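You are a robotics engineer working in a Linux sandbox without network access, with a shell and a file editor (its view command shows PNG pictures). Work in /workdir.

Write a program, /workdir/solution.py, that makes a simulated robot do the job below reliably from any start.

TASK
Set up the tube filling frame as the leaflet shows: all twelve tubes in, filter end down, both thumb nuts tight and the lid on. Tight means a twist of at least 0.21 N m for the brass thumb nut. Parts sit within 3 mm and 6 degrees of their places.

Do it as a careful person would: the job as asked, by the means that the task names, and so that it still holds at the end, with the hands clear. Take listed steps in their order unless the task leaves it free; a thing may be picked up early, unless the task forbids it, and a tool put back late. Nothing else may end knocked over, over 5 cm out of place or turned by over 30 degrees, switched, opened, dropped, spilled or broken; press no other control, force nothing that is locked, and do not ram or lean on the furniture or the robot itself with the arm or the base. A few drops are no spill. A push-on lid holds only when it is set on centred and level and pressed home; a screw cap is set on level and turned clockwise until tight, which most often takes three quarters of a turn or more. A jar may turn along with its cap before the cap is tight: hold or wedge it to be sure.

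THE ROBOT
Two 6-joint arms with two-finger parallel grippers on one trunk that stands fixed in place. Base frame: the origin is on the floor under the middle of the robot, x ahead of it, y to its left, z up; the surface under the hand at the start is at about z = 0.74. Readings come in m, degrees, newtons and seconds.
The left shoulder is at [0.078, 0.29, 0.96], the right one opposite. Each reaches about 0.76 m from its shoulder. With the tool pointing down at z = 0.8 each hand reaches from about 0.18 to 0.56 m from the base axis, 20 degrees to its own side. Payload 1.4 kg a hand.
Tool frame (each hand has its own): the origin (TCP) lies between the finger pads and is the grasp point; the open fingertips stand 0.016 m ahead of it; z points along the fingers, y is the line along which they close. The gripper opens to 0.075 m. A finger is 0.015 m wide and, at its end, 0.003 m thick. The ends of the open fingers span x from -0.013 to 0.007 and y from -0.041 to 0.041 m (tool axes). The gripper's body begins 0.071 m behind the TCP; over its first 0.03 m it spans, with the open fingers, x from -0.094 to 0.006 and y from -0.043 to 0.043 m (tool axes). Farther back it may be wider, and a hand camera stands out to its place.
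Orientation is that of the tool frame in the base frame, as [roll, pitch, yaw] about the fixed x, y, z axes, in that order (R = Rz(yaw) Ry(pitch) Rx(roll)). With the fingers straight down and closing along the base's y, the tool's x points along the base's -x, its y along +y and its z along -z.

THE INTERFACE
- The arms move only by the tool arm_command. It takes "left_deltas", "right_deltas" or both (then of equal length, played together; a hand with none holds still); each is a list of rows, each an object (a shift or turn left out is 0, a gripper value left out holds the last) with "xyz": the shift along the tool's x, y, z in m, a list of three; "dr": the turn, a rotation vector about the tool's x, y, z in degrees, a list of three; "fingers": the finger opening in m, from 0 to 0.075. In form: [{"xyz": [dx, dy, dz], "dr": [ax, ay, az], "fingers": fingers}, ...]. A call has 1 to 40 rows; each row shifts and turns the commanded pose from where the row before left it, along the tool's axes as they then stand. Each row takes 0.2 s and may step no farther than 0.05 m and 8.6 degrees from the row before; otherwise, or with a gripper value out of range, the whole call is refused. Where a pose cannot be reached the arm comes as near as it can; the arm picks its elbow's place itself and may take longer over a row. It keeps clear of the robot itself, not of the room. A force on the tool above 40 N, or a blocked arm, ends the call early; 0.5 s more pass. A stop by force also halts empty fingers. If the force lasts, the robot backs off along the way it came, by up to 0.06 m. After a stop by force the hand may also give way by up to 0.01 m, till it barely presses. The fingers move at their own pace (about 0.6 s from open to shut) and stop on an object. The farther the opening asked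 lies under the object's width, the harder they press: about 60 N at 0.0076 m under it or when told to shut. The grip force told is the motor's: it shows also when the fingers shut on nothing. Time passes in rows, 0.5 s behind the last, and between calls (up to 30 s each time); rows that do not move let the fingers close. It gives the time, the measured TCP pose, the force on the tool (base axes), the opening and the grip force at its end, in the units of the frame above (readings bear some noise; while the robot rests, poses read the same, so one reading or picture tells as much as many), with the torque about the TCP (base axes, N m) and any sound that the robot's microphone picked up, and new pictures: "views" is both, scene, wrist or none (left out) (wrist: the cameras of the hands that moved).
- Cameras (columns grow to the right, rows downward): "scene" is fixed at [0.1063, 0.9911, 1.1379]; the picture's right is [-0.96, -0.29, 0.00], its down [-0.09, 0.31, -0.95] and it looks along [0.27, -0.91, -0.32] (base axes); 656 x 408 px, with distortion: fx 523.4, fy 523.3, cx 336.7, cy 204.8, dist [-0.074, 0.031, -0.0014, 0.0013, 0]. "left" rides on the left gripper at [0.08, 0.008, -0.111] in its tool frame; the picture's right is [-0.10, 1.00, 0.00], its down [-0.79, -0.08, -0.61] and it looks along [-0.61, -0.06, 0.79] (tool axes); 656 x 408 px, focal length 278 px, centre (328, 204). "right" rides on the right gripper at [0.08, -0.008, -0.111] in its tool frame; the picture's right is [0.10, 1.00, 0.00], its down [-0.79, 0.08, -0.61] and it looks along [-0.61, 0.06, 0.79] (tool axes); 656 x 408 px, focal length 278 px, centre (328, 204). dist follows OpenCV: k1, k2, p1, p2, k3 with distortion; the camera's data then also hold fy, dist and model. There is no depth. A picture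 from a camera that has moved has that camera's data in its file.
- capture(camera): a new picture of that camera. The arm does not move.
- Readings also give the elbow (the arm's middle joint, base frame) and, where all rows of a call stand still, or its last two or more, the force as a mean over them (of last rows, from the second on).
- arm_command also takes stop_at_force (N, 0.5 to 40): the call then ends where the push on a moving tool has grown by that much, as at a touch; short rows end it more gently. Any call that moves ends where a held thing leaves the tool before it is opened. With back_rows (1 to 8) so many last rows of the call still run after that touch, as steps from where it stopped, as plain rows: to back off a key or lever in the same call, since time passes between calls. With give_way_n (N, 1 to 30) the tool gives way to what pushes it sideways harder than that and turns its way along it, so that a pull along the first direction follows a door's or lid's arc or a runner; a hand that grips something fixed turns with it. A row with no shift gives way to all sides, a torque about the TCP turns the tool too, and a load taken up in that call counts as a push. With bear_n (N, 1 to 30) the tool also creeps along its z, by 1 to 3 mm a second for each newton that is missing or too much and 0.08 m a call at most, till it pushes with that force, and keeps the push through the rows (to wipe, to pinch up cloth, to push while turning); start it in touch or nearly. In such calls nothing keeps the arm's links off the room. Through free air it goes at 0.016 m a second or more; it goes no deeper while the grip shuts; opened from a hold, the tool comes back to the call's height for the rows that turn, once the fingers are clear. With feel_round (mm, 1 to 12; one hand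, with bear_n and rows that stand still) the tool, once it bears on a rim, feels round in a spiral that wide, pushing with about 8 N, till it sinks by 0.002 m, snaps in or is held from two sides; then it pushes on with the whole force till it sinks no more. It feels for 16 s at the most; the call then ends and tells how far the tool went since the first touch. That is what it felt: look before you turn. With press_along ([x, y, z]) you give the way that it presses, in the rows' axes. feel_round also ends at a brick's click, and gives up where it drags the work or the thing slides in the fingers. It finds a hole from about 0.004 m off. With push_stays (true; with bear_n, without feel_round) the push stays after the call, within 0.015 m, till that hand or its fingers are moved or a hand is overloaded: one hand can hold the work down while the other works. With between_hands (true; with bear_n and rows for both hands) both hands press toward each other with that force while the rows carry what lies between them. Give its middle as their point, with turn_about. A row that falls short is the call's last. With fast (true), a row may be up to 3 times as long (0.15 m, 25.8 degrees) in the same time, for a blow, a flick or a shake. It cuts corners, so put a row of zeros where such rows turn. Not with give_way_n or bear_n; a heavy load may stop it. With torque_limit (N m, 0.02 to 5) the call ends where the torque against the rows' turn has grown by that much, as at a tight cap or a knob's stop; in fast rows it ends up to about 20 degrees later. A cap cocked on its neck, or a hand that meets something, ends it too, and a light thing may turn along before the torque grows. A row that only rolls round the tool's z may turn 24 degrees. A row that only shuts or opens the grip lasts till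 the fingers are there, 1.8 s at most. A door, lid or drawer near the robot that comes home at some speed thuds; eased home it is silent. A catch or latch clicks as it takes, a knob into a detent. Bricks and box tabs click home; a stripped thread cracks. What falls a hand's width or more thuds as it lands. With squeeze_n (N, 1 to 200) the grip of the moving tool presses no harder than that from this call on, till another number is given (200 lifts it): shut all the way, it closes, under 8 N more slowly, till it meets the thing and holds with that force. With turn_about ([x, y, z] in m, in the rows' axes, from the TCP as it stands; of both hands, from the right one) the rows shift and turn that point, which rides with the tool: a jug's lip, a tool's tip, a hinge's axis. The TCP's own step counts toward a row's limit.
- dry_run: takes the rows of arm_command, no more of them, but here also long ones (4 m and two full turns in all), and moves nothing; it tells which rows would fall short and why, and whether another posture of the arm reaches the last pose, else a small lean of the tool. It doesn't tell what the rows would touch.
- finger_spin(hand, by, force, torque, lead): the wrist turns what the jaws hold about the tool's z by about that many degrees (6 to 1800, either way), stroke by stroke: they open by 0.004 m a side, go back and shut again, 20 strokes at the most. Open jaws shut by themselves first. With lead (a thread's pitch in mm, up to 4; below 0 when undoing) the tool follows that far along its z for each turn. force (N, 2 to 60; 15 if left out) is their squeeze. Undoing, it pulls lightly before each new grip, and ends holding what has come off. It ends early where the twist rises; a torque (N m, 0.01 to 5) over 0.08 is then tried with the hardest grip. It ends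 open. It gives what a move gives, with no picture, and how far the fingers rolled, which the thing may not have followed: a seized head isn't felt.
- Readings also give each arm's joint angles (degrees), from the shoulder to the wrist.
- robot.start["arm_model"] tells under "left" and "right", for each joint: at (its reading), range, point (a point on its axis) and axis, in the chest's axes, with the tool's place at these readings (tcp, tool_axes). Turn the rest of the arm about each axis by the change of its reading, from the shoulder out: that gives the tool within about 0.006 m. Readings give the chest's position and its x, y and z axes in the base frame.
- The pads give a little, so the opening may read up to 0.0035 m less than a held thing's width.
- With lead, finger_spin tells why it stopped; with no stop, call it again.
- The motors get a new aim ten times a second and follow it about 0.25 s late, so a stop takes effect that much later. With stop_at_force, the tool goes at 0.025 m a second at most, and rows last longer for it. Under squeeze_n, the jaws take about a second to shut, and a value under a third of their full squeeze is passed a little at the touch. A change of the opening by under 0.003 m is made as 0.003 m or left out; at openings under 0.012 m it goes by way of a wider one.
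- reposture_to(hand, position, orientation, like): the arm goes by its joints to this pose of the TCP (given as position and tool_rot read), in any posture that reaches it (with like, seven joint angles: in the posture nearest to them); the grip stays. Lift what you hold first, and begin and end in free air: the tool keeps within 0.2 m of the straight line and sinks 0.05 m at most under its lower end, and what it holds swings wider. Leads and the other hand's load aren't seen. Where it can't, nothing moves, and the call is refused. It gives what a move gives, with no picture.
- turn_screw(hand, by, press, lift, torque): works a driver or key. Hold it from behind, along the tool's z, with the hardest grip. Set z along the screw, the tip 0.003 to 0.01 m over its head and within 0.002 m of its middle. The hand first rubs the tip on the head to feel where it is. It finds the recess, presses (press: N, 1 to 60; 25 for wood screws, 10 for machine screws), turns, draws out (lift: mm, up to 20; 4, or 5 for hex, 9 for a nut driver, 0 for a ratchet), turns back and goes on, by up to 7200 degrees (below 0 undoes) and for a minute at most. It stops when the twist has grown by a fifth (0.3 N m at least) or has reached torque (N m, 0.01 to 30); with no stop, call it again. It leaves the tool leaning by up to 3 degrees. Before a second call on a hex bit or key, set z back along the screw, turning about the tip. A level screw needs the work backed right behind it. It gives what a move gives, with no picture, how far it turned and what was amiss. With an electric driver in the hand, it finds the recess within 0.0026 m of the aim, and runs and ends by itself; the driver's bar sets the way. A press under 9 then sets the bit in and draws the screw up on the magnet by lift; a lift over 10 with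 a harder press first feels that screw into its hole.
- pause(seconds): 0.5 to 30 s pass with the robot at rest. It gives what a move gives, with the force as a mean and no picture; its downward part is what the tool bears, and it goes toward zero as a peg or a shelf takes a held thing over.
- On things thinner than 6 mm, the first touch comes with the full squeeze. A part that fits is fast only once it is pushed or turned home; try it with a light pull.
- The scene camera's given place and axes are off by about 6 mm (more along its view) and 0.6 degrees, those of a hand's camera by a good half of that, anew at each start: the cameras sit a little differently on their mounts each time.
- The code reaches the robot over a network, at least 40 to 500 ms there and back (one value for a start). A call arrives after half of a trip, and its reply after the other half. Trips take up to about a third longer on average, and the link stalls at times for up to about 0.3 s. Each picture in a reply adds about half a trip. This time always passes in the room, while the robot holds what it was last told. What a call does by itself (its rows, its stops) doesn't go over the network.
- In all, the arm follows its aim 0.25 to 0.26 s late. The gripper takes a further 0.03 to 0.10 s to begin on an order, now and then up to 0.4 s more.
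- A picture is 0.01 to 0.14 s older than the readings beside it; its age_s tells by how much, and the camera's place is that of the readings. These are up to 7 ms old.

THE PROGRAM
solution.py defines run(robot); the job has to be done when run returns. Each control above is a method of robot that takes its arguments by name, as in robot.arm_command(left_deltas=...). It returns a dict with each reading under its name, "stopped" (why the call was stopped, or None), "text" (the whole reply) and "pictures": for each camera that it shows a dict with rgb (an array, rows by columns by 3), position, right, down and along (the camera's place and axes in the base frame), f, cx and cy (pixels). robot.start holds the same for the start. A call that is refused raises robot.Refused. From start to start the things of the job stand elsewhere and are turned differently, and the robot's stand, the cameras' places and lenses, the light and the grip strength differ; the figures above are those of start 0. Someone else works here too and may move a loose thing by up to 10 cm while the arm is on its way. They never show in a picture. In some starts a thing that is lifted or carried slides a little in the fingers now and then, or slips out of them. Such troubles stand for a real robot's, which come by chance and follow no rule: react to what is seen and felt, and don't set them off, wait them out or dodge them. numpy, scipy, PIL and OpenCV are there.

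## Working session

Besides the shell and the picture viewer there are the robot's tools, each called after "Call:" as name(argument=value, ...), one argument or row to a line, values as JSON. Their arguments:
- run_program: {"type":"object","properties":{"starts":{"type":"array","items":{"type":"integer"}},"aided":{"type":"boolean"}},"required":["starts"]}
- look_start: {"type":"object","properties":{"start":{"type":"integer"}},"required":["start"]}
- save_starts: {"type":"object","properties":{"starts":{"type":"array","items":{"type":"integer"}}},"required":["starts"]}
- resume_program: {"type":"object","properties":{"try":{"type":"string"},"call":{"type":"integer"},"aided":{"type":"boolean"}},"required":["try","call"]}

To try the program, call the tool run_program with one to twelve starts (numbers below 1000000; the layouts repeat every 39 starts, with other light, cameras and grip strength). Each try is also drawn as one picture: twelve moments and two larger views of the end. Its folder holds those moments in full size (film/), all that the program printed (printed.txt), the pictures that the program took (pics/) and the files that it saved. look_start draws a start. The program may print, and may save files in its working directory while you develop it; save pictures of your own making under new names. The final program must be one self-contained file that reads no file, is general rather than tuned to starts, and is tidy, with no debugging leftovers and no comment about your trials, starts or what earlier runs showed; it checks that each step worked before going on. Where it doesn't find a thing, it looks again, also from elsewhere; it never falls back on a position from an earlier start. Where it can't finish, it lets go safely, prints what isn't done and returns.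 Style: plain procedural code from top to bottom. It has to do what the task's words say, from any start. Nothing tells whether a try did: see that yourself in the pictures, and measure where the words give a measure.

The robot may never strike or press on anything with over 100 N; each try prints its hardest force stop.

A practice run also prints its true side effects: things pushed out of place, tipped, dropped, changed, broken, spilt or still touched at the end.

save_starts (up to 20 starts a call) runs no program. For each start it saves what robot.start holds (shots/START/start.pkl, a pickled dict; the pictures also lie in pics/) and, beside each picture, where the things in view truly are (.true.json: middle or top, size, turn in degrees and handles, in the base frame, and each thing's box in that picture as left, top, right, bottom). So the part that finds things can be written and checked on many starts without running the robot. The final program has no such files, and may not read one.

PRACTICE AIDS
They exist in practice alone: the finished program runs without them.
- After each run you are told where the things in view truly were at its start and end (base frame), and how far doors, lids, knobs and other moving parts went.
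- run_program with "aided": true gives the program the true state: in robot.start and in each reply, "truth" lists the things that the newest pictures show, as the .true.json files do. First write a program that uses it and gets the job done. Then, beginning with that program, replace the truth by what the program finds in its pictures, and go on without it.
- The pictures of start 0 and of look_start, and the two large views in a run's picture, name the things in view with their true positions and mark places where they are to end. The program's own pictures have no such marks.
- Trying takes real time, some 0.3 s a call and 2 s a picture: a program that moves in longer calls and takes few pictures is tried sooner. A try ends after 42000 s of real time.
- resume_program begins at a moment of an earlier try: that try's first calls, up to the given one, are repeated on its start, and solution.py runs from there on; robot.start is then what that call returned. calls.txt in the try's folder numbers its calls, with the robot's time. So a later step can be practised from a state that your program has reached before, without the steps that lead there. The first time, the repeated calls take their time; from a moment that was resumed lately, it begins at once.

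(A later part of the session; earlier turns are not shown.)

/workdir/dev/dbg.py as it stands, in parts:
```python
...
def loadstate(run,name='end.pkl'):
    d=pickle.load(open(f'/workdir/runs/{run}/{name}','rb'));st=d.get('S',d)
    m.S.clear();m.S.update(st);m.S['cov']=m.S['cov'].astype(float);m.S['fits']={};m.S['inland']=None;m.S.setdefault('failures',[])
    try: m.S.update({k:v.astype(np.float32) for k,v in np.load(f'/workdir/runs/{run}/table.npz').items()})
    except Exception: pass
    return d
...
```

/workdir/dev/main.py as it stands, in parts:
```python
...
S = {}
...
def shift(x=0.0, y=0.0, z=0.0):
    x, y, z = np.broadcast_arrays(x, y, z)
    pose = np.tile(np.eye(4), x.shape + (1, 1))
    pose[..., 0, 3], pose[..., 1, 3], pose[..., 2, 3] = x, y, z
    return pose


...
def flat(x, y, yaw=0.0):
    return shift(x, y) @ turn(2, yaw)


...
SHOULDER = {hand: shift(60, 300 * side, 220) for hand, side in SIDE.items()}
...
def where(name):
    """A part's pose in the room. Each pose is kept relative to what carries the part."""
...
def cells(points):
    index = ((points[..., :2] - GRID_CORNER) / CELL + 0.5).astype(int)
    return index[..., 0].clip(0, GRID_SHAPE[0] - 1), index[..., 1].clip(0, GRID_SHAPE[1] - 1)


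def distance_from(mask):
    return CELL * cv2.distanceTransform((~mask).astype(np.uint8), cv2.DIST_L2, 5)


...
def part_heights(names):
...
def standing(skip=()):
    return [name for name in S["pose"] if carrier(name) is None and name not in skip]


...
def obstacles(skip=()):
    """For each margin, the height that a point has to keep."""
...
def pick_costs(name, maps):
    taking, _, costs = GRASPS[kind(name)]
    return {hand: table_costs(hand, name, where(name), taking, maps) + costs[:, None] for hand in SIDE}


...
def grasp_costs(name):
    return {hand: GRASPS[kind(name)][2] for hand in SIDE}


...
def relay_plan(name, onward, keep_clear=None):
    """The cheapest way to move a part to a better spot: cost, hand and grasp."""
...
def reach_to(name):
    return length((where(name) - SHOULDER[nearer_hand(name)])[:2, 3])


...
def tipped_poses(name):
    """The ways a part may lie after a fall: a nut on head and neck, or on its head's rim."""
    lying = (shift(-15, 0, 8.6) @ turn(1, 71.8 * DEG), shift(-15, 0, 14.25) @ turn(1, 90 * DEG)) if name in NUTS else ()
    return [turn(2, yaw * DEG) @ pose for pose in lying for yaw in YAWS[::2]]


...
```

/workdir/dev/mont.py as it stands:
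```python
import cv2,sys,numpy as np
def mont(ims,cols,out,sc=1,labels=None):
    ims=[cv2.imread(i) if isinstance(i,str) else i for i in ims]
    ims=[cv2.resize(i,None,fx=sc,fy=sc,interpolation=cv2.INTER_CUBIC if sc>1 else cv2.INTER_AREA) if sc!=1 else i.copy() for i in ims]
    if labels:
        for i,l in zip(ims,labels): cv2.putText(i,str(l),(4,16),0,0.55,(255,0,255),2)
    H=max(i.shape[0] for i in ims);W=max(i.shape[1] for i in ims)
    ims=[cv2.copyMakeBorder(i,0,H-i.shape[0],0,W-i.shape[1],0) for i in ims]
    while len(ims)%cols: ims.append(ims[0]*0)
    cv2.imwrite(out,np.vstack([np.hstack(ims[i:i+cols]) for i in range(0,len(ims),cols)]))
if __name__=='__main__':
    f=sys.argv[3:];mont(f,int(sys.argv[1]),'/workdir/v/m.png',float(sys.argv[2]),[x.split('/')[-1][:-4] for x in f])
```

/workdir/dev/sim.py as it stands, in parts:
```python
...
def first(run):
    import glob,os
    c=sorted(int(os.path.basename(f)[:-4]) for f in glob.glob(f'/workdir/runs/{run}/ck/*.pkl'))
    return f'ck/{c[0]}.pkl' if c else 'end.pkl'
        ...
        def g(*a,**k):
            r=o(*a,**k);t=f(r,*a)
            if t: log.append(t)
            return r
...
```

```bash
cd /workdir; cat src/g_job.py
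```

```text
# ---------------------------------------------------------------- handling

SQUEEZE = {"base": 200, "pad": 200, "block": 200, "tray": 200, "tube": 22, "sleeve": 20, "nut": 20, "lid": 20}


def make_room(hand, poses):
    """Note where a hand is going to work, and park the other one if it is near."""
    angles = true_joints(hand, np.vstack([shift(0, 0, 60) @ np.array(poses), poses]))
    S["posture"] = hand, angles[len(poses)]
    if arm_gap(hand, np.vstack([line(angles_now(hand), angles[0]), angles])).min() < 50:
        park(OTHER[hand])


def approach(hand, name, offset, opening):
    """Go over a pose given on a part, and look. Gives whether the part is still as it was thought to be."""
    expected, root = where(name), S["parent"][name] or name
    make_room(hand, [expected @ offset])
    view = observe(travel(hand, above(hand, expected @ offset, opening), opening, look=True))
    if not view["shown"] & {name, root}:
        locate(root)
        make_room(hand, [expected @ offset])
        travel(hand, above(hand, expected @ offset, opening), opening)
    points = part_points(name)
    return length(apply(where(name), points) - apply(expected, points)).max() < 8


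def come_down(hand, goal, within=1.2, heights=(12,)):
    travel(hand, shift(0, 0, heights[0]) @ goal)
    for height, lower in zip(heights, heights[1:] + (0,)):
        settle(hand, shift(0, 0, height) @ goal, within=within)
        slide(hand, shift(0, 0, lower) @ goal, 6, rest=2)
    for _ in range(2):
        miss = (goal - tool(hand))[:3, 3]
        if miss[2] < -1.2 or length(miss[:2]) > 2 * within:
            creep(hand, (0, 0, 0), miss * (0.6, 0.6, 1 if miss[2] < 0 else 0.5))


def grip(hand, name, firmly=False):
    """Shut the fingers, and check by their opening that the part is between them."""
    set_fingers(hand, 0, 6, squeeze_n=200 if firmly else SQUEEZE[kind(name)])
    if not -4.5 < S["opening"][hand] - WIDTH[kind(name)] < 3 + 12 * abs(tool(hand)[2, 1]):
        gap = S["opening"][hand]
        set_fingers(hand, OPENING[kind(name)], 4)
        raise RuntimeError(f"the fingers met {gap:.0f} mm instead of the {kind(name)}")


def pick(hand, name, grasp):
    """Take a part and lift it clear. Gives whether it was still there to be taken."""
    taking, holding = grasp
    if not approach(hand, name, taking, OPENING[kind(name)]):
        return False
    come_down(hand, where(name) @ taking, heights=(30, 8) if kind(name) in ("tube", "sleeve") else (14,))
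    grip(hand, name)
    held = inverse(holding) @ taking @ inverse(tool(hand)) @ where(name)
    held[1, 3] -= (held @ holding)[1, 3]
    lean = abs(np.arcsin(taking[2, 1])) / DEG
    set_pose(name, hand, tool(hand) @ held, spread((1 + lean / 4, 1, 1 + lean / 4), (1, 0.7, 1 + lean / 4)), tool(hand))
    S["hold"][name] = holding
    slide(hand, shift(0, 0, 30 if kind(name) == "tube" else 15) @ tool(hand), 8, afresh=MASS[kind(name)] > 0.1)
    check_hold(hand, name, rise(hand, look=True))
    return True


def check_hold(hand, name, view):
    """Check by the opening and by a picture that a part is in the hand; in doubt, the other hand has a look."""
    if S["opening"][hand] < WIDTH[kind(name)] - 5:
        raise RuntimeError(f"the {kind(name)} has slipped out")
    if name not in observe(view)["shown"] | view["hidden"] and name not in look_at_part(name)["shown"]:
        S["doubted"].add(name)
        raise RuntimeError(f"the {kind(name)} doesn't sit in the hand as it should")
    return view


def let_go(hand, name, parent, pose, deviations):
    """Open the fingers, draw back and look. Till the part shows at this pose, it is in doubt."""
    set_pose(name, parent, pose, deviations)
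    S["doubted"].add(name)
    set_fingers(hand, OPENING[kind(name)] - 3 * (name in TUBES), 4)
    observe(rise(hand, look=True))


def put_on_table(hand, name, onward, keep_clear=None):
    """Set a held part down. One that hangs askew is set down as it was taken, which brings it level."""
    holds, as_meant = holds_on(name)
    costs = np.array([IMPOSSIBLE * (name in S["doubted"]), 1 if as_meant else 6])
    _, _, hold, spot = stage_plan(name, {hand: (holds, costs)}, onward, keep_clear)
    if spot is None:
        raise RuntimeError(f"no room to set the {kind(name)} down")
    make_room(hand, [spot @ holds[hold]])
    view = travel(hand, above(hand, spot @ holds[hold], S["opening"][hand]), look=True)
    if hold and not as_meant:
        set_pose(name, hand, tool(hand) @ inverse(holds[hold]), spread(3, 3))
    else:
        observe(view)
    come_down(hand, shift(0, 0, -1) @ spot @ inverse(S["pose"][name]), 1.5)
    pose = where(name)
    let_go(hand, name, None, flat(pose[0, 3], pose[1, 3], heading(pose)), on_table(2, 2))


def hole_points(name):
    """The points of a part that have to meet a post or a hole."""
    return np.array([(x, 0.0, 0.0) for x in (POSTS if name in LONG_PARTS + ("lid",) else (0,))])


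def seat_errors(name, seat):
    """How far a held part's hole points are from its seat: sideways and upward."""
    misses = apply(where(name), hole_points(name)) - apply(where(SEATS[kind(name)][0]) @ seat, hole_points(name))
    return length(misses[:, :2]).max(), misses[:, 2].max()


def line_up(hand, name, seat, height, nudge):
    """Bring a held part over its seat, by pictures of both hands."""
    for attempt in range(5):
        goal = shift(*nudge, height) @ where(SEATS[kind(name)][0]) @ seat @ inverse(S["pose"][name])
        if settle(hand, goal, S["pose"][name][:3, 3], 0.7, 0.5 if len(hole_points(name)) > 1 else 1.2) and attempt > 0:
            return
        if attempt < 4:
            check_hold(hand, name, picture(hand))
        if attempt == 0:
            watch_over(hand, name, seat)


def watch_over(hand, name, seat):
    """Look at a held part and its seat with the other hand, across the line of sight of the hand that holds it."""
    support, _, _, depth = SEATS[kind(name)]
    heights = (-75, -35, 0, 20) if name in LONG_PARTS else (-5, 5, 15, 25, 35)
    round_about = [(x, y, depth + z) for z in heights for x, y in ((-7, 0), (7, 0), (0, -7), (0, 7))]
    points = apply(where(support) @ seat, (hole_points(name)[:, None] + round_about).reshape(-1, 3))
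    across = points.mean(0) - (tool(hand) @ S["mount"][hand])[:3, 3]
    view = look_at(points, ("base", support, name), [OTHER[hand]], across)
    if not view["shown"] & {"base", support}:
        locate("base")
    return view


def thread(hand, name, seat):
    """Start a held part onto its posts or into its hole; where it stands on the edge, lift it and try beside."""
    depth = SEATS[kind(name)][3]
    push = min(depth + 1, 12 if name in LONG_PARTS else 9)
    lead = S["lead"].setdefault((hand, kind(name)), 0.4 * unit((where(name) - SHOULDER[hand])[:2, 3]))
    for attempt in range(12):
        nudge = 0.4 * np.sqrt(max(attempt - 2, 0)) * np.array([np.cos(2.4 * attempt), np.sin(2.4 * attempt)])
        line_up(hand, name, seat, depth + 3.5, nudge + lead)
        sink = seat_errors(name, seat)[1] - depth + push
        view = slide(hand, shift(0, 0, -sink) @ tool(hand), 2.5, rest=2, look=True)
        loosen(name, spread(1.5, 1.5), tool(hand))
        check_hold(hand, name, view)
        watch_over(hand, name, seat)
        sideways, height = seat_errors(name, seat)
        if sideways < 3.5 and height < depth - 0.55 * push:
            lead *= 0.9
            return
        lead[:] = np.clip(lead - 0.3 * (where(name) - where(SEATS[kind(name)][0]) @ seat)[:2, 3].clip(-2, 2), -1.5, 1.5)
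        slide(hand, shift(0, 0, depth + 6 - height) @ tool(hand), 4, afresh=True)
        loosen(name, spread(1, 1), tool(hand))
    raise RuntimeError(f"the {kind(name)} doesn't go onto its place")


def put_in_frame(hand, name):
    """Seat a held part. Gives False if this hold doesn't allow it."""
    support, _, _, depth = SEATS[kind(name)]
    holds, as_meant = holds_on(name)
    costs, drops = seat_costs(hand, name, seat_poses(name), holds[:1 + as_meant], obstacles())
    costs[:, 1:] += 1
    if (costs.min() >= IMPOSSIBLE or name in S["doubted"]) and name not in TUBES:
        return False
    place, _, spin = best(costs)
    seat, drop = free_seats(name)[place] @ symmetries(name)[spin], drops[best(costs)]

    def goal(height):
        return shift(0, 0, height) @ where(support) @ seat @ inverse(S["pose"][name])

    make_room(hand, [goal(0), goal(depth)])
    view = check_hold(hand, name, travel(hand, above(hand, goal(depth + 8), S["opening"][hand]), look=True))
    if not view["shown"] & {"base", support}:
        watch_over(hand, name, seat)
    travel(hand, goal(depth + 8))
    thread(hand, name, seat)
    press = 6 if name == "lid" else 1
    slide(hand, shift(0, 0, drop - press - seat_errors(name, seat)[1]) @ tool(hand), 5, stop_at_force=28)
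    let_go(hand, name, support, where(support) @ seat, spread(0.8 if kind(name) == "tube" else 0.3, (0.4, 0.4, 1.5)))
    return True


def tow(name, post, way, path):
    """Tow a flat part by a fingertip in its post hole, or the base by its post."""
    maps = obstacles(family(name))
    path = tow_cost(name, post, path, maps)[1]
    start, end = tow_ends(post, path)
    _, hand, hold = tow_hold(name, start, end, maps)
    if hand is None:
        raise RuntimeError(f"no hand can tow the {kind(name)}")
    hold = inverse(where(name)) @ hold
    make_room(hand, [shift(*(end - start)) @ where(name) @ hold])
    if not approach(hand, name, shift(0, 0, 6) @ hold, OPENING["base"] * (name == "base")):
        return
    begin_at = where(name) @ hold
    if name == "base":
        come_down(hand, begin_at)
        grip(hand, name)
    else:
        come_down(hand, shift(*-way, 2) @ begin_at, 0.8, (5,))
        slide(hand, shift(*begin_at[:2, 3] - way - tool(hand)[:2, 3], -9) @ tool(hand), 3)
    try:
        haul(hand, end - start + 3 * way * (name != "base"), name == "base")
    finally:
        gone = (tool(hand) - begin_at)[:2, 3]
        pose = flat(*path[int(np.clip(gone @ way / TOW_STEP + 0.5, 0, len(path) - 1))])
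        set_pose(name, None, shift(*start + gone - apply(pose, (post, 0, 0))[:2]) @ pose, on_table(8, 14))
        if name == "base":
            set_fingers(hand, OPENING["base"], 4)
    if name != "base":
        slide(hand, shift(0, 0, 22) @ tool(hand), 6, afresh=True)
    if name not in observe(rise(hand, look=True))["shown"]:
        locate(name)


def haul(hand, stretch, lifting):
    """Walk the hand over a level stretch, lifting the end of what it grips or else pressing its fingertip in."""
    start, distance, way = tool(hand), length(stretch), unit(stretch)
    bear(hand, np.array((0, 0, 6) if lifting else (*3 * way, -3)))
    if lifting and (tool(hand) - start)[2, 3] < 7:
        bear(hand, np.array((0, 0, 8.5)))
    marks = [-np.inf] * 3 + [0]
    while marks[-1] < distance - 5 and marks[-1] > marks[-4] + 8:
        goal = shift(*min(distance, marks[-1] + 25) * way, 3 if lifting else (tool(hand) - start)[2, 3]) @ start
        slide(hand, goal, 8, rest=0)
        marks.append((tool(hand) - start)[:2, 3] @ way)
    if lifting:
        slide(hand, shift(0, 0, (start - tool(hand))[2, 3]) @ tool(hand), 8, rest=0)
    bear(hand, np.zeros(3))


def draw_in(name):
    """Bring a nut in from beyond the usual grasps. The hand lies on its side and pinches the rim of the head."""
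    _, hand, hold, stretch = pinch_plan(name)
    if hand is None:
        raise RuntimeError("the nut is out of reach")
    back = shift(*20 * unit(stretch))
    if not approach(hand, name, inverse(where(name)) @ back @ upright(name) @ hold, PINCH_OPENING):
        return
    come_down(hand, back @ upright(name) @ hold)
    observe(picture(hand))
    slide(hand, upright(name) @ hold, 3, rest=2)
    settle(hand, upright(name) @ hold, (1, 0, 16), 1.2)
    start = tool(hand)
    try:
        set_fingers(hand, 0, 6, squeeze_n=200)
        if not 9 < S["opening"][hand] < 16:
            raise RuntimeError("the fingers have missed the nut's rim")
        for step in ((0, 0, 7), (*stretch, 7), (*stretch, 2)):
            slide(hand, shift(*step) @ start, 4)
    finally:
        set_fingers(hand, PINCH_OPENING, 4)
        set_pose(name, None, shift(*(tool(hand) - start)[:2, 3]) @ where(name), on_table(2, 6))
        slide(hand, shift(*25 * unit(stretch), 2) @ tool(hand), 6)
    if name not in observe(rise(hand, look=True))["shown"]:
        locate(name)


def set_aside(name, onward, keep_clear):
    """Move a part out of an area. Gives whether a hand can do that."""
    _, hand, grasp = relay_plan(name, onward, keep_clear)
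    if hand and pick(hand, name, grasp):
        put_on_table(hand, name, onward, keep_clear)
    return hand is not None


def tow_or_clear(name, moves, blockers):
    """Take the first step of a plan of tows: set aside what is in its way, else tow."""
    onward, margin = (grasp_costs, 60) if name == "base" else (onward_costs, 25)
    if not blockers:
        tow(name, *moves[0])
    elif not any(set_aside(other, onward(other), swept(name, moves, margin)) for other in blockers):
        raise RuntimeError(f"the way of the {name} can't be cleared")


def bring_in(name):
    """One step toward having a part in reach that no hand can take where it is."""
    moves, blockers = fetch_plan(name) if name in LONG_PARTS else ([], [])
    if moves:
        return tow_or_clear(name, moves, blockers)
    lane, neighbours = lane_to(name)
    if any(set_aside(other, onward_costs(other), lane) for other in neighbours):
        return
    if neighbours and reach_to(neighbours[0]) < reach_to(name) - 30:
        bring_in(neighbours[0])
    elif name in NUTS and where(name)[2, 2] > 0.9:
        draw_in(name)
    else:
        raise RuntimeError(f"the {kind(name)} is out of reach")


def station_base():
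    """One step toward having the base where the hands can work on it. Gives whether it is there."""
    moves, blockers = tow_plan("base", station_costs, lambda pose, maps: 0)
    if moves:
        tow_or_clear("base", moves, blockers)
    return not moves


def advance(name):
    """One step toward having a part in the frame. Gives whether it is there."""
    if seated(name):
        return True
    hand = carrier(name)
    if hand:
        if not put_in_frame(hand, name):
            put_on_table(hand, name, onward_costs(name))
        return False
    cost, hand, grasp = direct_plan(name)
    if cost >= IMPOSSIBLE:
        _, hand, grasp = relay_plan(name, onward_costs(name))
    if hand:
        pick(hand, name, grasp)
    else:
        bring_in(name)
    return False


def free_hand(hand):
    """After a mishap: give up what has left the fingers, and bring the hand into free air."""
    for name in children(hand):
        if S["opening"][hand] < WIDTH[kind(name)] - 5 or "left the tool" in (S["reply"]["stopped"] or ""):
            forget(name)
    if not children(hand) and 3 < S["opening"][hand] < 60 and S["reply"][hand + "_finger_force"] > 3:
        set_fingers(hand, S["opening"][hand] + 12, 4)
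    rise(hand)


def recover():
    for hand in sorted(SIDE, key=children, reverse=True):
        free_hand(hand)


def persist(step, *arguments):
    """Repeat a step till it tells that it is done, recovering from mishaps and making sure of parts in doubt."""
    S["failures"], shaken = [], False
    for _ in range(30):
        try:
            if shaken:
                recover()
            shaken = False
            clear_doubts()
            if step(*arguments):
                return
        except RuntimeError as mishap:
            print("Trying again:", mishap)
            shaken = True
            S["failures"].append(S["posture"])
            if len(S["failures"]) > 5:
                raise
    raise RuntimeError("the work doesn't come to an end")


def next_tube():
    shoulder = SHOULDER[nearer_hand("rack")][:3, 3]
    return min((name for name in TUBES if not seated(name)), key=lambda name: length(where(name)[:3, 3] - shoulder))
```

```bash
cd /workdir; cat src/h_end.py; cat src/f_watch.py
```

```text
# ---------------------------------------------------------------- nuts, lid and the whole job

TRAY_PLATE, PITCH, STROKE_OPENING = 9, 1.25, 39
# torques in N m, as read: of a nut that is down, and the most that the wrist's friction takes
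DOWN_TWIST, MOST_FRICTION = 0.15, 0.13
# torques beyond that friction: the aim, what will do where the grip slips, and the limit
TWIST, LEAST_TWIST, TWIST_LIMIT = 0.32, 0.25, 0.55


def stroke_plan(name):
    """The longest clockwise turn that a hand can give a nut: its cost, the hand, and the tool's poses about the nut."""
    maps, centre, plans = obstacles([name]), upright(name), [(np.inf, None, None)]
    for hand, tilt in itertools.product(SIDE, (0, 8, 16, 25, 35, 45)):
        tools = turn(2, azimuth(hand, centre) + np.arange(100, -101, -5) * DEG) @ gripping(-2, 16.5, 0, tilt)
        good = ((pose_costs(hand, centre @ tools, STROKE_OPENING, maps) < IMPOSSIBLE)
                & (joint_room(hand, true_joints(hand, centre @ tools)) > 3 * DEG))
        tools = tools[max(np.split(np.arange(len(good)), np.flatnonzero(~good)), key=len)[1:]]
        if len(tools) > 6 and pose_costs(hand, shift(0, 0, 40) @ centre @ tools[len(tools) // 2]) < IMPOSSIBLE:
            plans.append((30 / len(tools) + tilt / 40, hand, tools))
    return min(plans, key=lambda plan: plan[0])


def nut_gap(name):
    return (where(name) - where("tray"))[2, 3] - TRAY_PLATE


def swing(hand, name, tools, end, speed=40, **options):
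    """Turn the hand about a nut, from the nearest of these poses to the one with this number."""
    start = (tools[:, :3, :3] * tool(hand)[:3, :3]).sum((1, 2)).argmax()
    numbers = np.r_[np.arange(start, end, 1 if end > start else -1)[1:], end]
    angles = true_joints(hand, upright(name) @ tools[numbers])
    return follow(hand, [np.vstack([angles_now(hand), angles])], speed, **options)


def stroke(hand, name, tools, enough=None):
    """Grip a nut and turn it. Gives how far the hand turned, and the torques that it felt.

    A light grip turns it in one go, and slips once it is down. Where a torque is asked for, a firm grip turns it
    step by step, till that has been felt twice.
    """
    observe(swing(hand, name, tools, 0, look=True, rest=2))
    settle(hand, upright(name) @ tools[0], within=1.2)
    grip(hand, name, bool(enough))
    start, twists = tool(hand), [0]
    try:
        for end in range(1, len(tools)) if enough else [len(tools) - 1]:
            swing(hand, name, tools, end, 5 if enough else 40, torque_limit=TWIST_LIMIT)
            twists.append(S["reply"][hand + "_torque"][2])
            if enough and sorted(twists)[-2] > enough:
                break
    except RuntimeError:
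        twists.append(TWIST_LIMIT * ("torque" in (S["reply"]["stopped"] or "")))
    set_fingers(hand, STROKE_OPENING, 3)
    turned = (heading(start) - heading(tool(hand)) + 0.5) % (2 * np.pi) - 0.5
    S["pose"][name][2, 3] -= np.clip(nut_gap(name), 0, PITCH * max(turned, 0) / (2 * np.pi))
    loosen(name, spread(0, (0, 0, 0.5)))
    return turned, twists[1:]


def run_down(hand, name, tools):
    """Turn a nut till it is felt or seen to be down. Gives the torque that the wrist's friction took."""
    left, twists = np.inf, []
    while left > 0 and not (twists and twists[-1] > DOWN_TWIST and nut_gap(name) < 1):
        turned, felt = stroke(hand, name, tools)
        left, twists = min(left - max(turned, 0.5), 2 * np.pi * (nut_gap(name) / PITCH + 1.5)), twists + felt
    return min(np.median(twists), MOST_FRICTION)


def tighten(name):
    """Screw a nut down. Gives whether it is tight on the tray."""
    _, hand, tools = stroke_plan(name)
    if hand is None:
        raise RuntimeError("no hand can turn the nut")
    middle = len(tools) // 2
    make_room(hand, upright(name) @ tools)
    if not approach(hand, name, inverse(where(name)) @ upright(name) @ tools[middle], STROKE_OPENING):
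        return False
    come_down(hand, upright(name) @ tools[middle])
    friction, twists = run_down(hand, name, tools), [0]
    for _ in range(2 + 80 // len(tools)):
        twists = sorted(twists + stroke(hand, name, tools, friction + TWIST)[1])
        if twists[-2] > friction + TWIST:
            break
    observe(swing(hand, name, tools, middle, look=True, rest=2))
    rise(hand)
    if twists[-2] < friction + LEAST_TWIST or nut_gap(name) > 2:
        raise RuntimeError("the nut doesn't come tight")
    return True


def assemble(done):
    """Do the leaflet's steps, and note each one that is done."""
    if "survey" not in done:
        survey()
        done.append("survey")
    for step in STEPS[len(done):]:
        if step == "base":
            persist(station_base)
        elif step.startswith("tight"):
            persist(tighten, step[6:])
        else:
            persist(advance, next_tube() if kind(step) == "tube" else step)
        done.append(step)


def withdraw(hand):
    """Set down what a hand still holds, and take it away from the work."""
    free_hand(hand)
    for name in children(hand):
        put_on_table(hand, name, grasp_costs(name))
    park(hand)


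STEPS = ["survey", "base", "pad", "block"] + TUBES + SLEEVES + ["tray"] + NUTS + ["tight " + n for n in NUTS] + ["lid"]


def run(robot):
    begin(robot)
    done = []
    try:
        assemble(done)
    except RuntimeError as mishap:
        print("Giving up:", mishap, "- not done:", ", ".join(STEPS[len(done):]))
    for hand in sorted(SIDE, key=children, reverse=True):
        try:
            withdraw(hand)
        except RuntimeError as mishap:
            print(f"The {hand} hand isn't clear:", mishap)
# ---------------------------------------------------------------- keeping track of the parts

SURE = 0.6
TABLE_MIDDLE = np.array([480.0, 50, 0])


def tipped_poses(name):
    """The ways a part may lie after a fall: a nut on head and neck, or on its head's rim."""
    lying = (shift(-15, 0, 8.6) @ turn(1, 71.8 * DEG), shift(-15, 0, 14.25) @ turn(1, 90 * DEG)) if name in NUTS else ()
    return [turn(2, yaw * DEG) @ pose for pose in lying for yaw in YAWS[::2]]


def bulk(view, name):
    """Of a part and the long parts on it, those that a picture should show, the plainest first."""
    members = [name] + [child for child in children(name) if child in LONG_PARTS]
    return sorted((member for member in members if view["shares"][member] is not None),
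                  key=view["weights"].get, reverse=True)


def agreement(view, name):
    """The share of their edges that fit."""
    weights = np.array([view["weights"][member] for member in bulk(view, name)])
    return weights @ [view["shares"][member] for member in bulk(view, name)] / max(weights.sum(), 1)


def refit(view, name, deviations, frame=None):
    """Fit a part that may have shifted a little."""
    before, shares, needed = remember(), dict(view["shares"]), max(0.66, agreement(view, name) + 0.1)
    loosen(name, deviations, frame)
    plainest = bulk(view, name)[0]
    share = fit(view, plainest, search=True)
    if (share or 0) >= SURE:
        fit_all(view, [member for member in family(name) if member != plainest])
        view["shares"][plainest] = share
        if agreement(view, name) >= needed:
            return True
    S.update(before)
    view["shares"] = shares
    return False


def observe(view):
    """Correct the filter by a picture. Notes which parts it shows in their places, and which it should have shown."""
    held = children("left") + children("right")
    for name in held:
        loosen(name, spread(0.25, 0.25))
    fit_all(view, S["pose"])
    if 0 <= max(-1 if share is None else share for share in view["shares"].values()) < SURE:
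        view.update(picture(view["hand"]))
        fit_all(view, S["pose"])
    note_camera(view)
    for name in children(None) + held:
        pose, share = where(name), agreement(view, name)
        if share >= SURE or not bulk(view, name):
            continue
        if name in held:
            if not refit(view, name, spread(4, 4)):
                refit(view, name, spread((2, 14, 2), (6, 1, 6)), tool(S["parent"][name]) @ shift(0, 0, 6))
        elif length(pose[:3, 3] - view["camera"][:3, 3]) < 520 and not refit(view, name, on_table(3, 4)):
            if share < 0.4 and detect([view], name, pose[:2, 3], 130, tipped_poses(name)):
                fit_all(view, family(name))
            elif share < 0.35:
                S["doubted"].add(name)
    view["hidden"] = {name for name, share in view["shares"].items() if share is None}
    view["shown"] = {name for name, share in view["shares"].items() if max(share or 0, agreement(view, name)) >= SURE}
    S["doubted"] -= view["shown"]
    return view


def viewpoint(hand, points, owners, across):
    """A free pose from which this hand's camera has these points near and in plain sight, and its cost.

    It looks across a given direction if it can, and stays where it is unless another place is clearly better.
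    """
    random, maps, count = S["random"], obstacles(), 1500
    centre = points.mean(0)
    yaws = azimuth(hand, shift(*centre)) / DEG + random.uniform(-85, 85, count)
    poses = pointing(0, 0, 0, yaws, random.uniform(-25, 50, count))
    rays = unit(np.c_[random.uniform((-0.8, -0.55), (0.8, -0.12), (count, 2)), np.ones(count)])
    poses[:, :3, 3] = centre - apply(poses @ S["mount"][hand], (rays * random.uniform(200, 520, (count, 1)))[:, None])[:, 0]
    poses[0] = tool(hand)
    cameras, angles = poses @ S["mount"][hand], true_joints(hand, poses)
    local, sights = apply(inverse(cameras), points), centre - cameras[:, :3, 3]
    right, down = (local[..., :2] / np.maximum(local[..., 2:], 1)).transpose(2, 0, 1)
    framed = (abs(right) < 1.1) & (down > -0.68) & (down < np.minimum(0.7 * abs(right) - 0.1, 0.4))
    costs = length(sights) / 100 + 8 * (1 - framed.mean(1)) + pose_costs(hand, poses) + 0.3 * length(angles - angles[0])
    if across is None:
        costs += random.uniform(0, 0.7, count) + 3 * (length(poses[:, :3, 3] - poses[0, :3, 3]) < 30)
    else:
        costs += 5 * (unit(sights) @ unit(across)) ** 2 + (1 if S["failures"] else -0.7) * (np.arange(count) == 0)
    chosen = np.argsort(costs)[:400]
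    chosen = chosen[(costs[chosen] < IMPOSSIBLE) & (arm_gap(hand, angles[chosen]) > 75 - 12 * (chosen == 0))]
    chosen = chosen[(crowding(hand, angles[chosen], hand_points(hand, 0), maps, 2) == 0) | (chosen == 0)][:40]
    centres, found = balls(OTHER[hand], angles_now(OTHER[hand])), [(np.inf, None)]
    for i in chosen:
        sight = np.linspace(cameras[i, :3, 3], points, 15)[:-2]
        covered = (length(sight[:, :, None] - centres) < 0.8 * BALL_RADII).any((0, 2))
        faces = occluders(cameras[i])
        faces = [each[~np.isin(faces[2] // 10, [PARTS.index(name) for name in owners])] for each in faces]
        covered |= hidden(faces, local[i], np.full(len(points), -1))
        found.append((costs[i] + 8 * covered.mean(), poses[i]))
    return min(found, key=lambda each: each[0])


def look_at(points, owners=(), hands=SIDE, across=None):
    """Take a picture of some points with the free hand that sees them better."""
    options = [(*viewpoint(hand, points, owners, across), hand) for hand in hands if not children(hand)]
    _, pose, hand = min(options, key=lambda option: option[0])
    if pose is None:
        raise RuntimeError("no place to look from")
    return observe(picture(hand) if np.allclose(pose, tool(hand)) else travel(hand, pose, 0, look=True))


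def look_at_part(name, hands=SIDE):
    return look_at(apply(where(name), part_points(name)[::11]), family(name), hands)


def forget(name):
    for member in family(name)[::-1]:
        S["last"][member] = where(member)[:3, 3]
        del S["pose"][member], S["parent"][member]
        S["doubted"].discard(member)


def confirm(name):
    """Look at a part, twice if need be. One that doesn't show is given up, unless it carries others."""
    if any(name in look_at_part(name)["shown"] for _ in range(2)):
        return True
    if not children(name):
        forget(name)
    return False


def search(name):
    """Find a part that isn't where it was thought to be: near its last place first, then all over the table."""
    centre, views = where(name)[:3, 3] if name in S["pose"] else S["last"].get(name, TABLE_MIDDLE), []
    support = SEATS[kind(name)][0] if kind(name) in SEATS else None
    for seat in seat_poses(name) if support == "base" or support and seated(support) else ():
        if length(seat[:2, 3] - centre[:2]) < 20:
            set_pose(name, support, seat, spread(0.5, (0.5, 0.5, 2)))
            if confirm(name):
                return
    for radius in (60, 110, 110, 160, 220, 300, 700, 700, 700, 700, 700, 700):
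        spots = GRID[::10, ::10][(S["inland"][::10, ::10] > 0)]
        spots = spots[length(spots[:, :2] - centre[:2]) < max(radius, length(spots[:, :2] - centre[:2]).min() + 60)]
        middle = spots[S["random"].integers(len(spots))] if radius > 150 else spots.mean(0)
        views = views[-5:] + [look_at(spots[length(spots - middle) < 120])]
        if len(views) > 1 and detect(views, name, centre[:2], radius + 60, tipped_poses(name)) and confirm(name):
            return
    raise RuntimeError(f"the {kind(name)} is nowhere to be seen")


def locate(name):
    """Make sure of where a part is."""
    if not confirm(name):
        search(name)


def clear_doubts():
    for name in PARTS:
        if name not in S["pose"]:
            search(name)
    for name in standing():
        if name in S["doubted"] and (name != "rack" or children(name)):
            locate(name)
```

```bash
cd /workdir/dev; cat sim.py; cat harness.py
```

```text
"""kinematic dry run of the whole job on a saved survey"""
import sys,build
from dbg import *
from mock import Mock
import types,traceback
def first(run):
    import glob,os
    c=sorted(int(os.path.basename(f)[:-4]) for f in glob.glob(f'/workdir/runs/{run}/ck/*.pkl'))
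    return f'ck/{c[0]}.pkl' if c else 'end.pkl'
def dry(run,verbose=0,mutate=None):
    loadstate(run,first(run));label=mutate() if mutate else run;m.S.update(lead={},hold={},failures=[],posture=(None,np.zeros(6)));R=Mock(m,0);S=m.S;S.update(robot=R,doubted=set(),last={},random=np.random.default_rng(0))
    for h in m.SIDE:
        P=m.link_frames(h,S['joints'][h])[6];R.r[h+'_position']=list((P[:3,3]+(0,0,740))/1000);R.r[h+'_tool_rot']=list(m.Rotation.from_matrix(P[:3,:3]).as_euler('xyz',degrees=True));R.r[h+'_opening']=0;R.r[h+'_torque']=[0,0,.5]
    m.FRICTION[:]=0;m.STIFFNESS[:]=10**8;m.note_readings(R.r);S['aim']=dict(S['joints']);S['bias']={h:np.zeros(6) for h in m.SIDE};S['slack']={h:np.zeros(6) for h in m.SIDE}
    log=[];m.print=lambda *a:log.append('RETRY('+str(a[1])+')')
    m.make_view=lambda h,p:dict(hand=h)
    def observe(v): v.update(shown=set(m.PARTS),hidden=set());S['doubted'].clear();return v
    m.observe=observe
    def grip(h,n,f=0): R.r[h+'_opening']=m.WIDTH[m.kind(n)]/1000;S['opening'][h]=m.WIDTH[m.kind(n)]
    m.grip=grip
    def wrap(name,f):
        o=ORIG.setdefault(name,getattr(m,name))
        def g(*a,**k):
            r=o(*a,**k);t=f(r,*a)
            if t: log.append(t)
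            return r
        setattr(m,name,g)
    wrap('draw_in',lambda r,n:f'draw{m.length((m.where(n)-m.SHOULDER["right"])[:2,3]):.0f}')
    sf=ORIG.setdefault('set_fingers',m.set_fingers)
    m.set_fingers=lambda h,o,*a,**k:sf(h,12 if o==0 and k.get('squeeze_n')==200 else o,*a,**k)
    wrap('tow',lambda r,n,p,w,pa:f'tow:{n}{len(pa)*12-12}')
    wrap('put_on_table',lambda r,h,n,*a:f'stage:{h[0]}{n}')
    wrap('put_in_frame',lambda r,h,n:r and m.kind(n)!='tube' and f'{h[0]}:{n}'+(f'(drop{S["drop"]:.0f})' if S.get("drop") else ''))
    o=ORIG.setdefault('let_go',m.let_go)
    def let_go(h,n,par,pose,dev): S['drop']=max(0,round(m.where(n)[2,3]-pose[2,3]));return o(h,n,par,pose,dev)
    m.let_go=let_go
    t=time.time();ims=[topview(label)];ok=True
    try:
        m.persist(m.station_base);log.append(f'st{m.station_costs(m.where("base")[None])[0]:.1f}');b=m.where('base');ims=None
        for n in ['pad','block']+['tube']*12+m.SLEEVES+['tray']+m.NUTS+['lid']:
            m.persist(m.advance,m.next_tube() if n=='tube' else n)
            for k in m.NUTS if n=='nut 2' else ():
                h,poses=m.stroke_plan(k)[1:];log.append(h and f'{h[0]}{len(poses)}');m.persist(m.tighten,k)
        for h in m.SIDE: m.withdraw(h)
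    except Exception as e:
        ok=False;log.append(f'FAIL {n if "n" in dir() else ""} {e}')
        if verbose or not isinstance(e,RuntimeError): traceback.print_exc()
    print(label,f'{time.time()-t:.0f}s {__import__("resource").getrusage(0).ru_maxrss>>10}M {R.calls}c',' '.join(map(str,log)),flush=True)
    fin=topview(label);pickle.dump({k:v for k,v in S.items() if k!='robot'},open('/tmp/simend.pkl','wb'));b=m.where('base');loadstate(run,first(run));mutate and mutate()
    return topview(label,[('base',b,(255,255,255))]) if ok else fin
ORIG={}
if __name__=='__main__':
    mont([dry(r,len(sys.argv)==2) for r in sys.argv[1:]],2,'/workdir/v/m.png')
"""dev wrapper: logs calls, snapshots the state at each picture, traces functions"""
import resource,pickle,shutil,time,sys,importlib.util,traceback,numpy as np,cv2,os,glob
np.set_printoptions(precision=1,suppress=True,linewidth=200)
TRUE={'filling frame base':'base','red rubber pad':'pad','white tube block':'block','black sleeve':'sleeve','cork-tipped tube':'tube','funnel tray':'tray','yellow lid':'lid','brass thumb nut':'nut','wooden tube rack':'rack'}
class Proxy:
    def __init__(s,robot,m): s.r=robot;s.m=m;s.n=0;s.start=robot.start;s.Refused=robot.Refused;s.f=open('log.pkl','wb');s.t=0
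    def __getattr__(s,k):
        def call(**a):
            r=getattr(s.r,k)(**a);s.n+=1;s.t=r.get('time_s',s.t)
            pickle.dump(dict(n=s.n,call=k,args=a,reply={x:y for x,y in r.items() if x not in('pictures','arm_model')},aim=dict(s.m.S['aim']),slack=dict(s.m.S['slack'])),s.f);s.f.flush()
            odd=[l for l in r.get('text','').split('\n') if l and not l.startswith(('left_','right_','chest','time_s','taken','truth','stops so far')) and 'joints allow' not in l and 'picture' not in l and 'camera' not in l]
            if odd: s.m.trace('  !',' | '.join(odd).replace('(the readings are from after the stop); the commanded pose is now the measured one','')[:200])
            return r
        return call
def state(m): 
    S=m.S;return {k:(S[k].astype(np.float32) if k=='cov' else S[k]) for k in S if k not in('robot','fits','ground','inland','chances','reply','views')}
def brief(a):
    if isinstance(a,np.ndarray):
        if a.shape==(4,4): return f'<{a[0,3]:.0f},{a[1,3]:.0f},{a[2,3]:.0f}>'
        return np.array2string(a,precision=1) if a.size<5 else f'#{len(a)}'
    if isinstance(a,dict): return '{}' if 'shown' not in a else ''
    if isinstance(a,(list,tuple)): return '('+','.join(brief(x) for x in a[:4])+')'
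    if callable(a): return getattr(a,'__name__','f')
    if isinstance(a,(float,np.floating)): return f'{a:.1f}'
    return str(a)
TRACED='persist draw_in pick put_in_frame put_on_table tow haul thread let_go locate confirm search tighten stroke watch_over recover grip forget detect tow_or_clear'.split()
def load(robot,src='/workdir/dev/main.py'):
    shutil.copy(src,'main_used.py');sp=importlib.util.spec_from_file_location('main','main_used.py');m=importlib.util.module_from_spec(sp);sp.loader.exec_module(m)
    P=Proxy(robot,m);tf=open('trace.txt','w');os.makedirs('snap',exist_ok=True);os.makedirs('ck',exist_ok=True);m.count=0;depth=[0]
    def trace(*a): print(f'c{P.n} p{m.count} t{P.t:.0f}',' '*depth[0],*a,file=tf,flush=True)
    m.trace=trace;mv=m.make_view
    def make_view(hand,pic):
        m.count+=1;cv2.imwrite(f'snap/{m.count:03d}.png',pic['rgb'][...,::-1])
        pickle.dump(dict(S=state(m),hand=hand,call=P.n,pic={k:v for k,v in pic.items() if k!='rgb'},truth=m.S['reply'].get('truth')),open(f'snap/{m.count:03d}.pkl','wb'))
        return mv(hand,pic)
    m.make_view=make_view;mt=m.map_table
    def map_table(v):
        mt(v);np.savez_compressed('table.npz',**{k:m.S[k].astype(np.float16) for k in('ground','inland','chances')})
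    m.map_table=map_table
    def wrap(name):
        f=getattr(m,name)
        def g(*a,**k):
            if name=='detect' and not m.S.get('surveyed'): return f(*a,**k)
            trace(name,*[brief(x) for x in a]);depth[0]+=1
            if name=='persist': m.S['surveyed']=1;pickle.dump(dict(S=state(m),done=list(m.done)),open(f'ck/{P.n}.pkl','wb'))
            try: r=f(*a,**k)
            except RuntimeError as e:
                if not getattr(e,'told',0): trace('RAISE',str(e)[:70]);e.told=1
                raise
            finally: depth[0]-=1
            if name in('grip','haul','stroke'): h=a[0];R=m.S['reply'];trace(' =',r and (round(r[0],1),' '.join(f'{x:.2f}' for x in r[1])),f"open {m.S['opening'][h]:.1f} {'grip' if name=='grip' else 'G'} {R[h+'_finger_force']} F",R[h+'_contact_force'],'T',R[h+'_torque'])
            if name=='detect': trace(' =',round(r,2))
            return r
        g.__name__=name;setattr(m,name,g)
    for n in TRACED:
        if hasattr(m,n): wrap(n)
    ob=m.observe
    def observe(v):
        r=ob(v);sh=lambda s:' '.join(sorted(n.replace(' ','').replace('tube','t').replace('sleeve','s') for n in s))
        bad=set(m.S['pose'])-v['shown']-v['hidden'];held=''
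        for h in m.SIDE:
            for n in m.children(h):
                held+=f" held {n} {'ok' if n in v['shown'] else 'hid' if n in v['hidden'] else 'BAD'} {brief(m.where(n)[:3,3])}"
        trace(' see',v['hand'][0],len(v['shown']),'bad:',sh(bad),held);return r
    m.observe=observe
    se=m.seat_errors
    def seat_errors(name,seat):
        r=se(name,seat);h=m.carrier(name);k=m.kind(name);d=m.where(name)[:3,3]-(m.where(m.SEATS[k][0])@seat)[:3,3]-(0,0,m.SEATS[k][3])
        rad=m.unit((m.where(name)-m.SHOULDER[h])[:3,3]*(1,1,0));B=np.array([rad,np.cross((0,0,1),rad),(0,0,1)])
        trace(' err',k,B@d,f'side {r[0]:.1f} top {r[1]-m.SEATS[k][3]:.1f}','F',(B@m.S['reply'][h+'_contact_force']));return r
    m.seat_errors=seat_errors
    m.done=[]
    if os.environ.get('SKIPLOST','1')=='1':
        srch=m.search
        def search(name):
            if m.kind(name)!='tube': return srch(name)
            trace('LOST',name);m.set_pose(name,'block',m.where('block')@m.shift(0,-300,-900),m.spread(.1,.1))
        m.search=search
    return m,P
def save(m,name='end.pkl'): pickle.dump(state(m),open(name,'wb'))
def restore(m,P,run,call):
    d=pickle.load(open(f'/workdir/runs/{run}/ck/{call}.pkl','rb'));m.S.clear();m.S.update(d['S']);m.S.setdefault('lead',{});m.S.setdefault('failures',[]);m.S.setdefault('posture',(None,np.zeros(6)));m.S.update(robot=P,fits={},cov=m.S['cov'].astype(float))
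    shutil.copy(f'/workdir/runs/{run}/table.npz','table.npz');m.S.update({k:v.astype(np.float32) for k,v in np.load('table.npz').items()})
    m.note_readings(P.start);m.done[:]=d['done'];P.n=call
def do_audit(m,name):
    _,hand,tools=m.stroke_plan(name);g=tools[len(tools)//2];U=lambda:m.upright(name)
    m.make_room(hand,U()@tools);m.approach(hand,name,m.inverse(m.where(name))@U()@g,39);m.come_down(hand,U()@g);m.settle(hand,U()@g,within=1.2)
    m.grip(hand,name,True);t0=m.tool(hand);c=U();out=[]
    for a in (1,2,3,4,5,6,7,8,10,12):
        m.drive(hand,np.array([m.S['joints'][hand] if a==1 else q,q:=m.joints_for(hand,c@m.turn(2,-a*m.DEG)@m.inverse(c)@t0)]),rest=2) if a==1 else m.command(hand,np.tile(m.S['aim'][hand]-q+(q:=m.joints_for(hand,c@m.turn(2,-a*m.DEG)@m.inverse(c)@t0)),(3,1)))
        out.append(f"{np.degrees(m.wrap(m.heading(t0)-m.heading(m.tool(hand)))):.1f}:{m.S['reply'][hand+'_torque'][2]:.2f}")
    m.trace('AUDIT',f'tilt {np.degrees(np.arccos(-g[2,2])):.0f}',' '.join(out))
    m.set_fingers(hand,39,3);m.travel(hand,m.above(hand,m.tool(hand),39))
def job(robot,upto=None,resume=None,before=None,tubes=12,tight=True,audit=False):
    m,P=load(robot)
    if resume: restore(m,P,*resume)
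    else: m.begin(P)
    if upto: m.STEPS=m.STEPS[:m.STEPS.index(upto)+1]
    m.STEPS=[x for x in m.STEPS if x not in m.TUBES[tubes:] and (tight or not x.startswith('tight'))]
    m.print=lambda *a:m.trace('PRINT',' '.join(map(str,a))[:50])
    try:
        if before: before(m,P)
        if audit and 'lid' in m.STEPS:
            m.STEPS.remove('lid');m.assemble(m.done);m.STEPS.append('lid')
            try: do_audit(m,'nut 1')
            except RuntimeError as e: m.trace('AUDITFAIL',e);m.recover()
        m.assemble(m.done)
        for h in m.SIDE: m.withdraw(h)
    except RuntimeError as e: print('FAILED',e)
    except Exception: print(traceback.format_exc()[-900:])
    save(m);print('done to',m.done[-1:],P.n,'calls',round(P.t),'s',round(time.process_time()),'cpu',sum('Trying' in l for l in open('trace.txt')),'retries',resource.getrusage(0).ru_maxrss>>10,'MB')
    return m,P
```

```bash
cd /workdir/dev; export PYTHONPATH=.:$PYTHONPATH; cat > t70.py <<'E'
"""lying nuts: which can be re-erected"""
import sys,build
from dbg import *
import sim
run=sys.argv[1];loadstate(run,sim.first(run));S=m.S;S.update(lead={},hold={},failures=[],doubted=set())
name=min(m.NUTS,key=m.reach_to);rng=np.random.default_rng(0)
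for n in list(S['pose']):
    if n in m.LONG_PARTS+('lid',) or n in m.SLEEVES: S['pose'][n]=m.shift(0,0,-900)@S['pose'][n]
room=m.distance_from(m.part_heights(m.standing([name]))>0)
for R in (330,430,520,600):
  for _ in range(2000):
    a=rng.uniform(-1,1);h=rng.choice(['left','right']);p=m.SHOULDER[h][:2,3]+R*np.array([np.cos(a),np.sin(a)]);c=m.flat(*p,0)
    S['pose'][name]=c
    if room[m.cells(c[:3,3])]>90 and S['inland'][m.cells(c[:3,3])]>50 and abs(m.reach_to(name)-R)<1: break
  else: continue
  out=[]
  for k in range(12):
    S['pose'][name]=m.flat(*p,a)@m.tipped_poses(name)[k]
    pk=m.pick_costs(name,m.obstacles());c,h,g=m.relay_plan(name,m.grasp_costs(name))
    ok={hh:''.join(str(int(x<20)) for x in v.min(1)) for hh,v in pk.items()}
    out.append(f"{k*30}:{c:.0f}"+(f"(t{np.degrees(np.arccos(-(m.where(name)@g[0])[2,2])):.0f}>{np.degrees(np.arccos(-g[0][2,2])):.0f})" if h else str(ok)))
  print(R,*out)
E
python3 t70.py 042_start254
```

```text
430 0:inf{'left': '0000000000000', 'right': '0000000000011'} 30:inf{'left': '0000000000000', 'right': '0000000000011'} 60:4(t16>56) 90:3(t32>40) 120:3(t32>40) 150:5(t43>30) 180:5(t43>30) 210:5(t43>30) 240:3(t32>40) 270:3(t23>49) 300:3(t26>49) 330:inf{'left': '0000000000000', 'right': '0000000000011'}
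520 0:inf{'left': '0000000000000', 'right': '0000000000000'} 30:inf{'left': '0000000000000', 'right': '0000000000000'} 60:inf{'left': '0000000000000', 'right': '0000000000001'} 90:3(t26>49) 120:3(t34>40) 150:5(t43>30) 180:5(t43>30) 210:5(t43>30) 240:3(t32>40) 270:3(t21>56) 300:inf{'left': '0000000000000', 'right': '0000000000001'} 330:inf{'left': '0000000000000', 'right': '0000000000000'}
600 0:inf{'left': '0000000000000', 'right': '0000000000000'} 30:inf{'left': '0000000000000', 'right': '0000000000000'} 60:inf{'left': '0000000000000', 'right': '0000000000000'} 90:inf{'left': '0000000000000', 'right': '0000000000000'} 120:3(t34>40) 150:5(t43>30) 180:5(t43>30) 210:5(t43>30) 240:3(t34>40) 270:inf{'left': '0000000000000', 'right': '0000000000000'} 300:inf{'left': '0000000000000', 'right': '0000000000000'} 330:inf{'left': '0000000000000', 'right': '0000000000000'}
```

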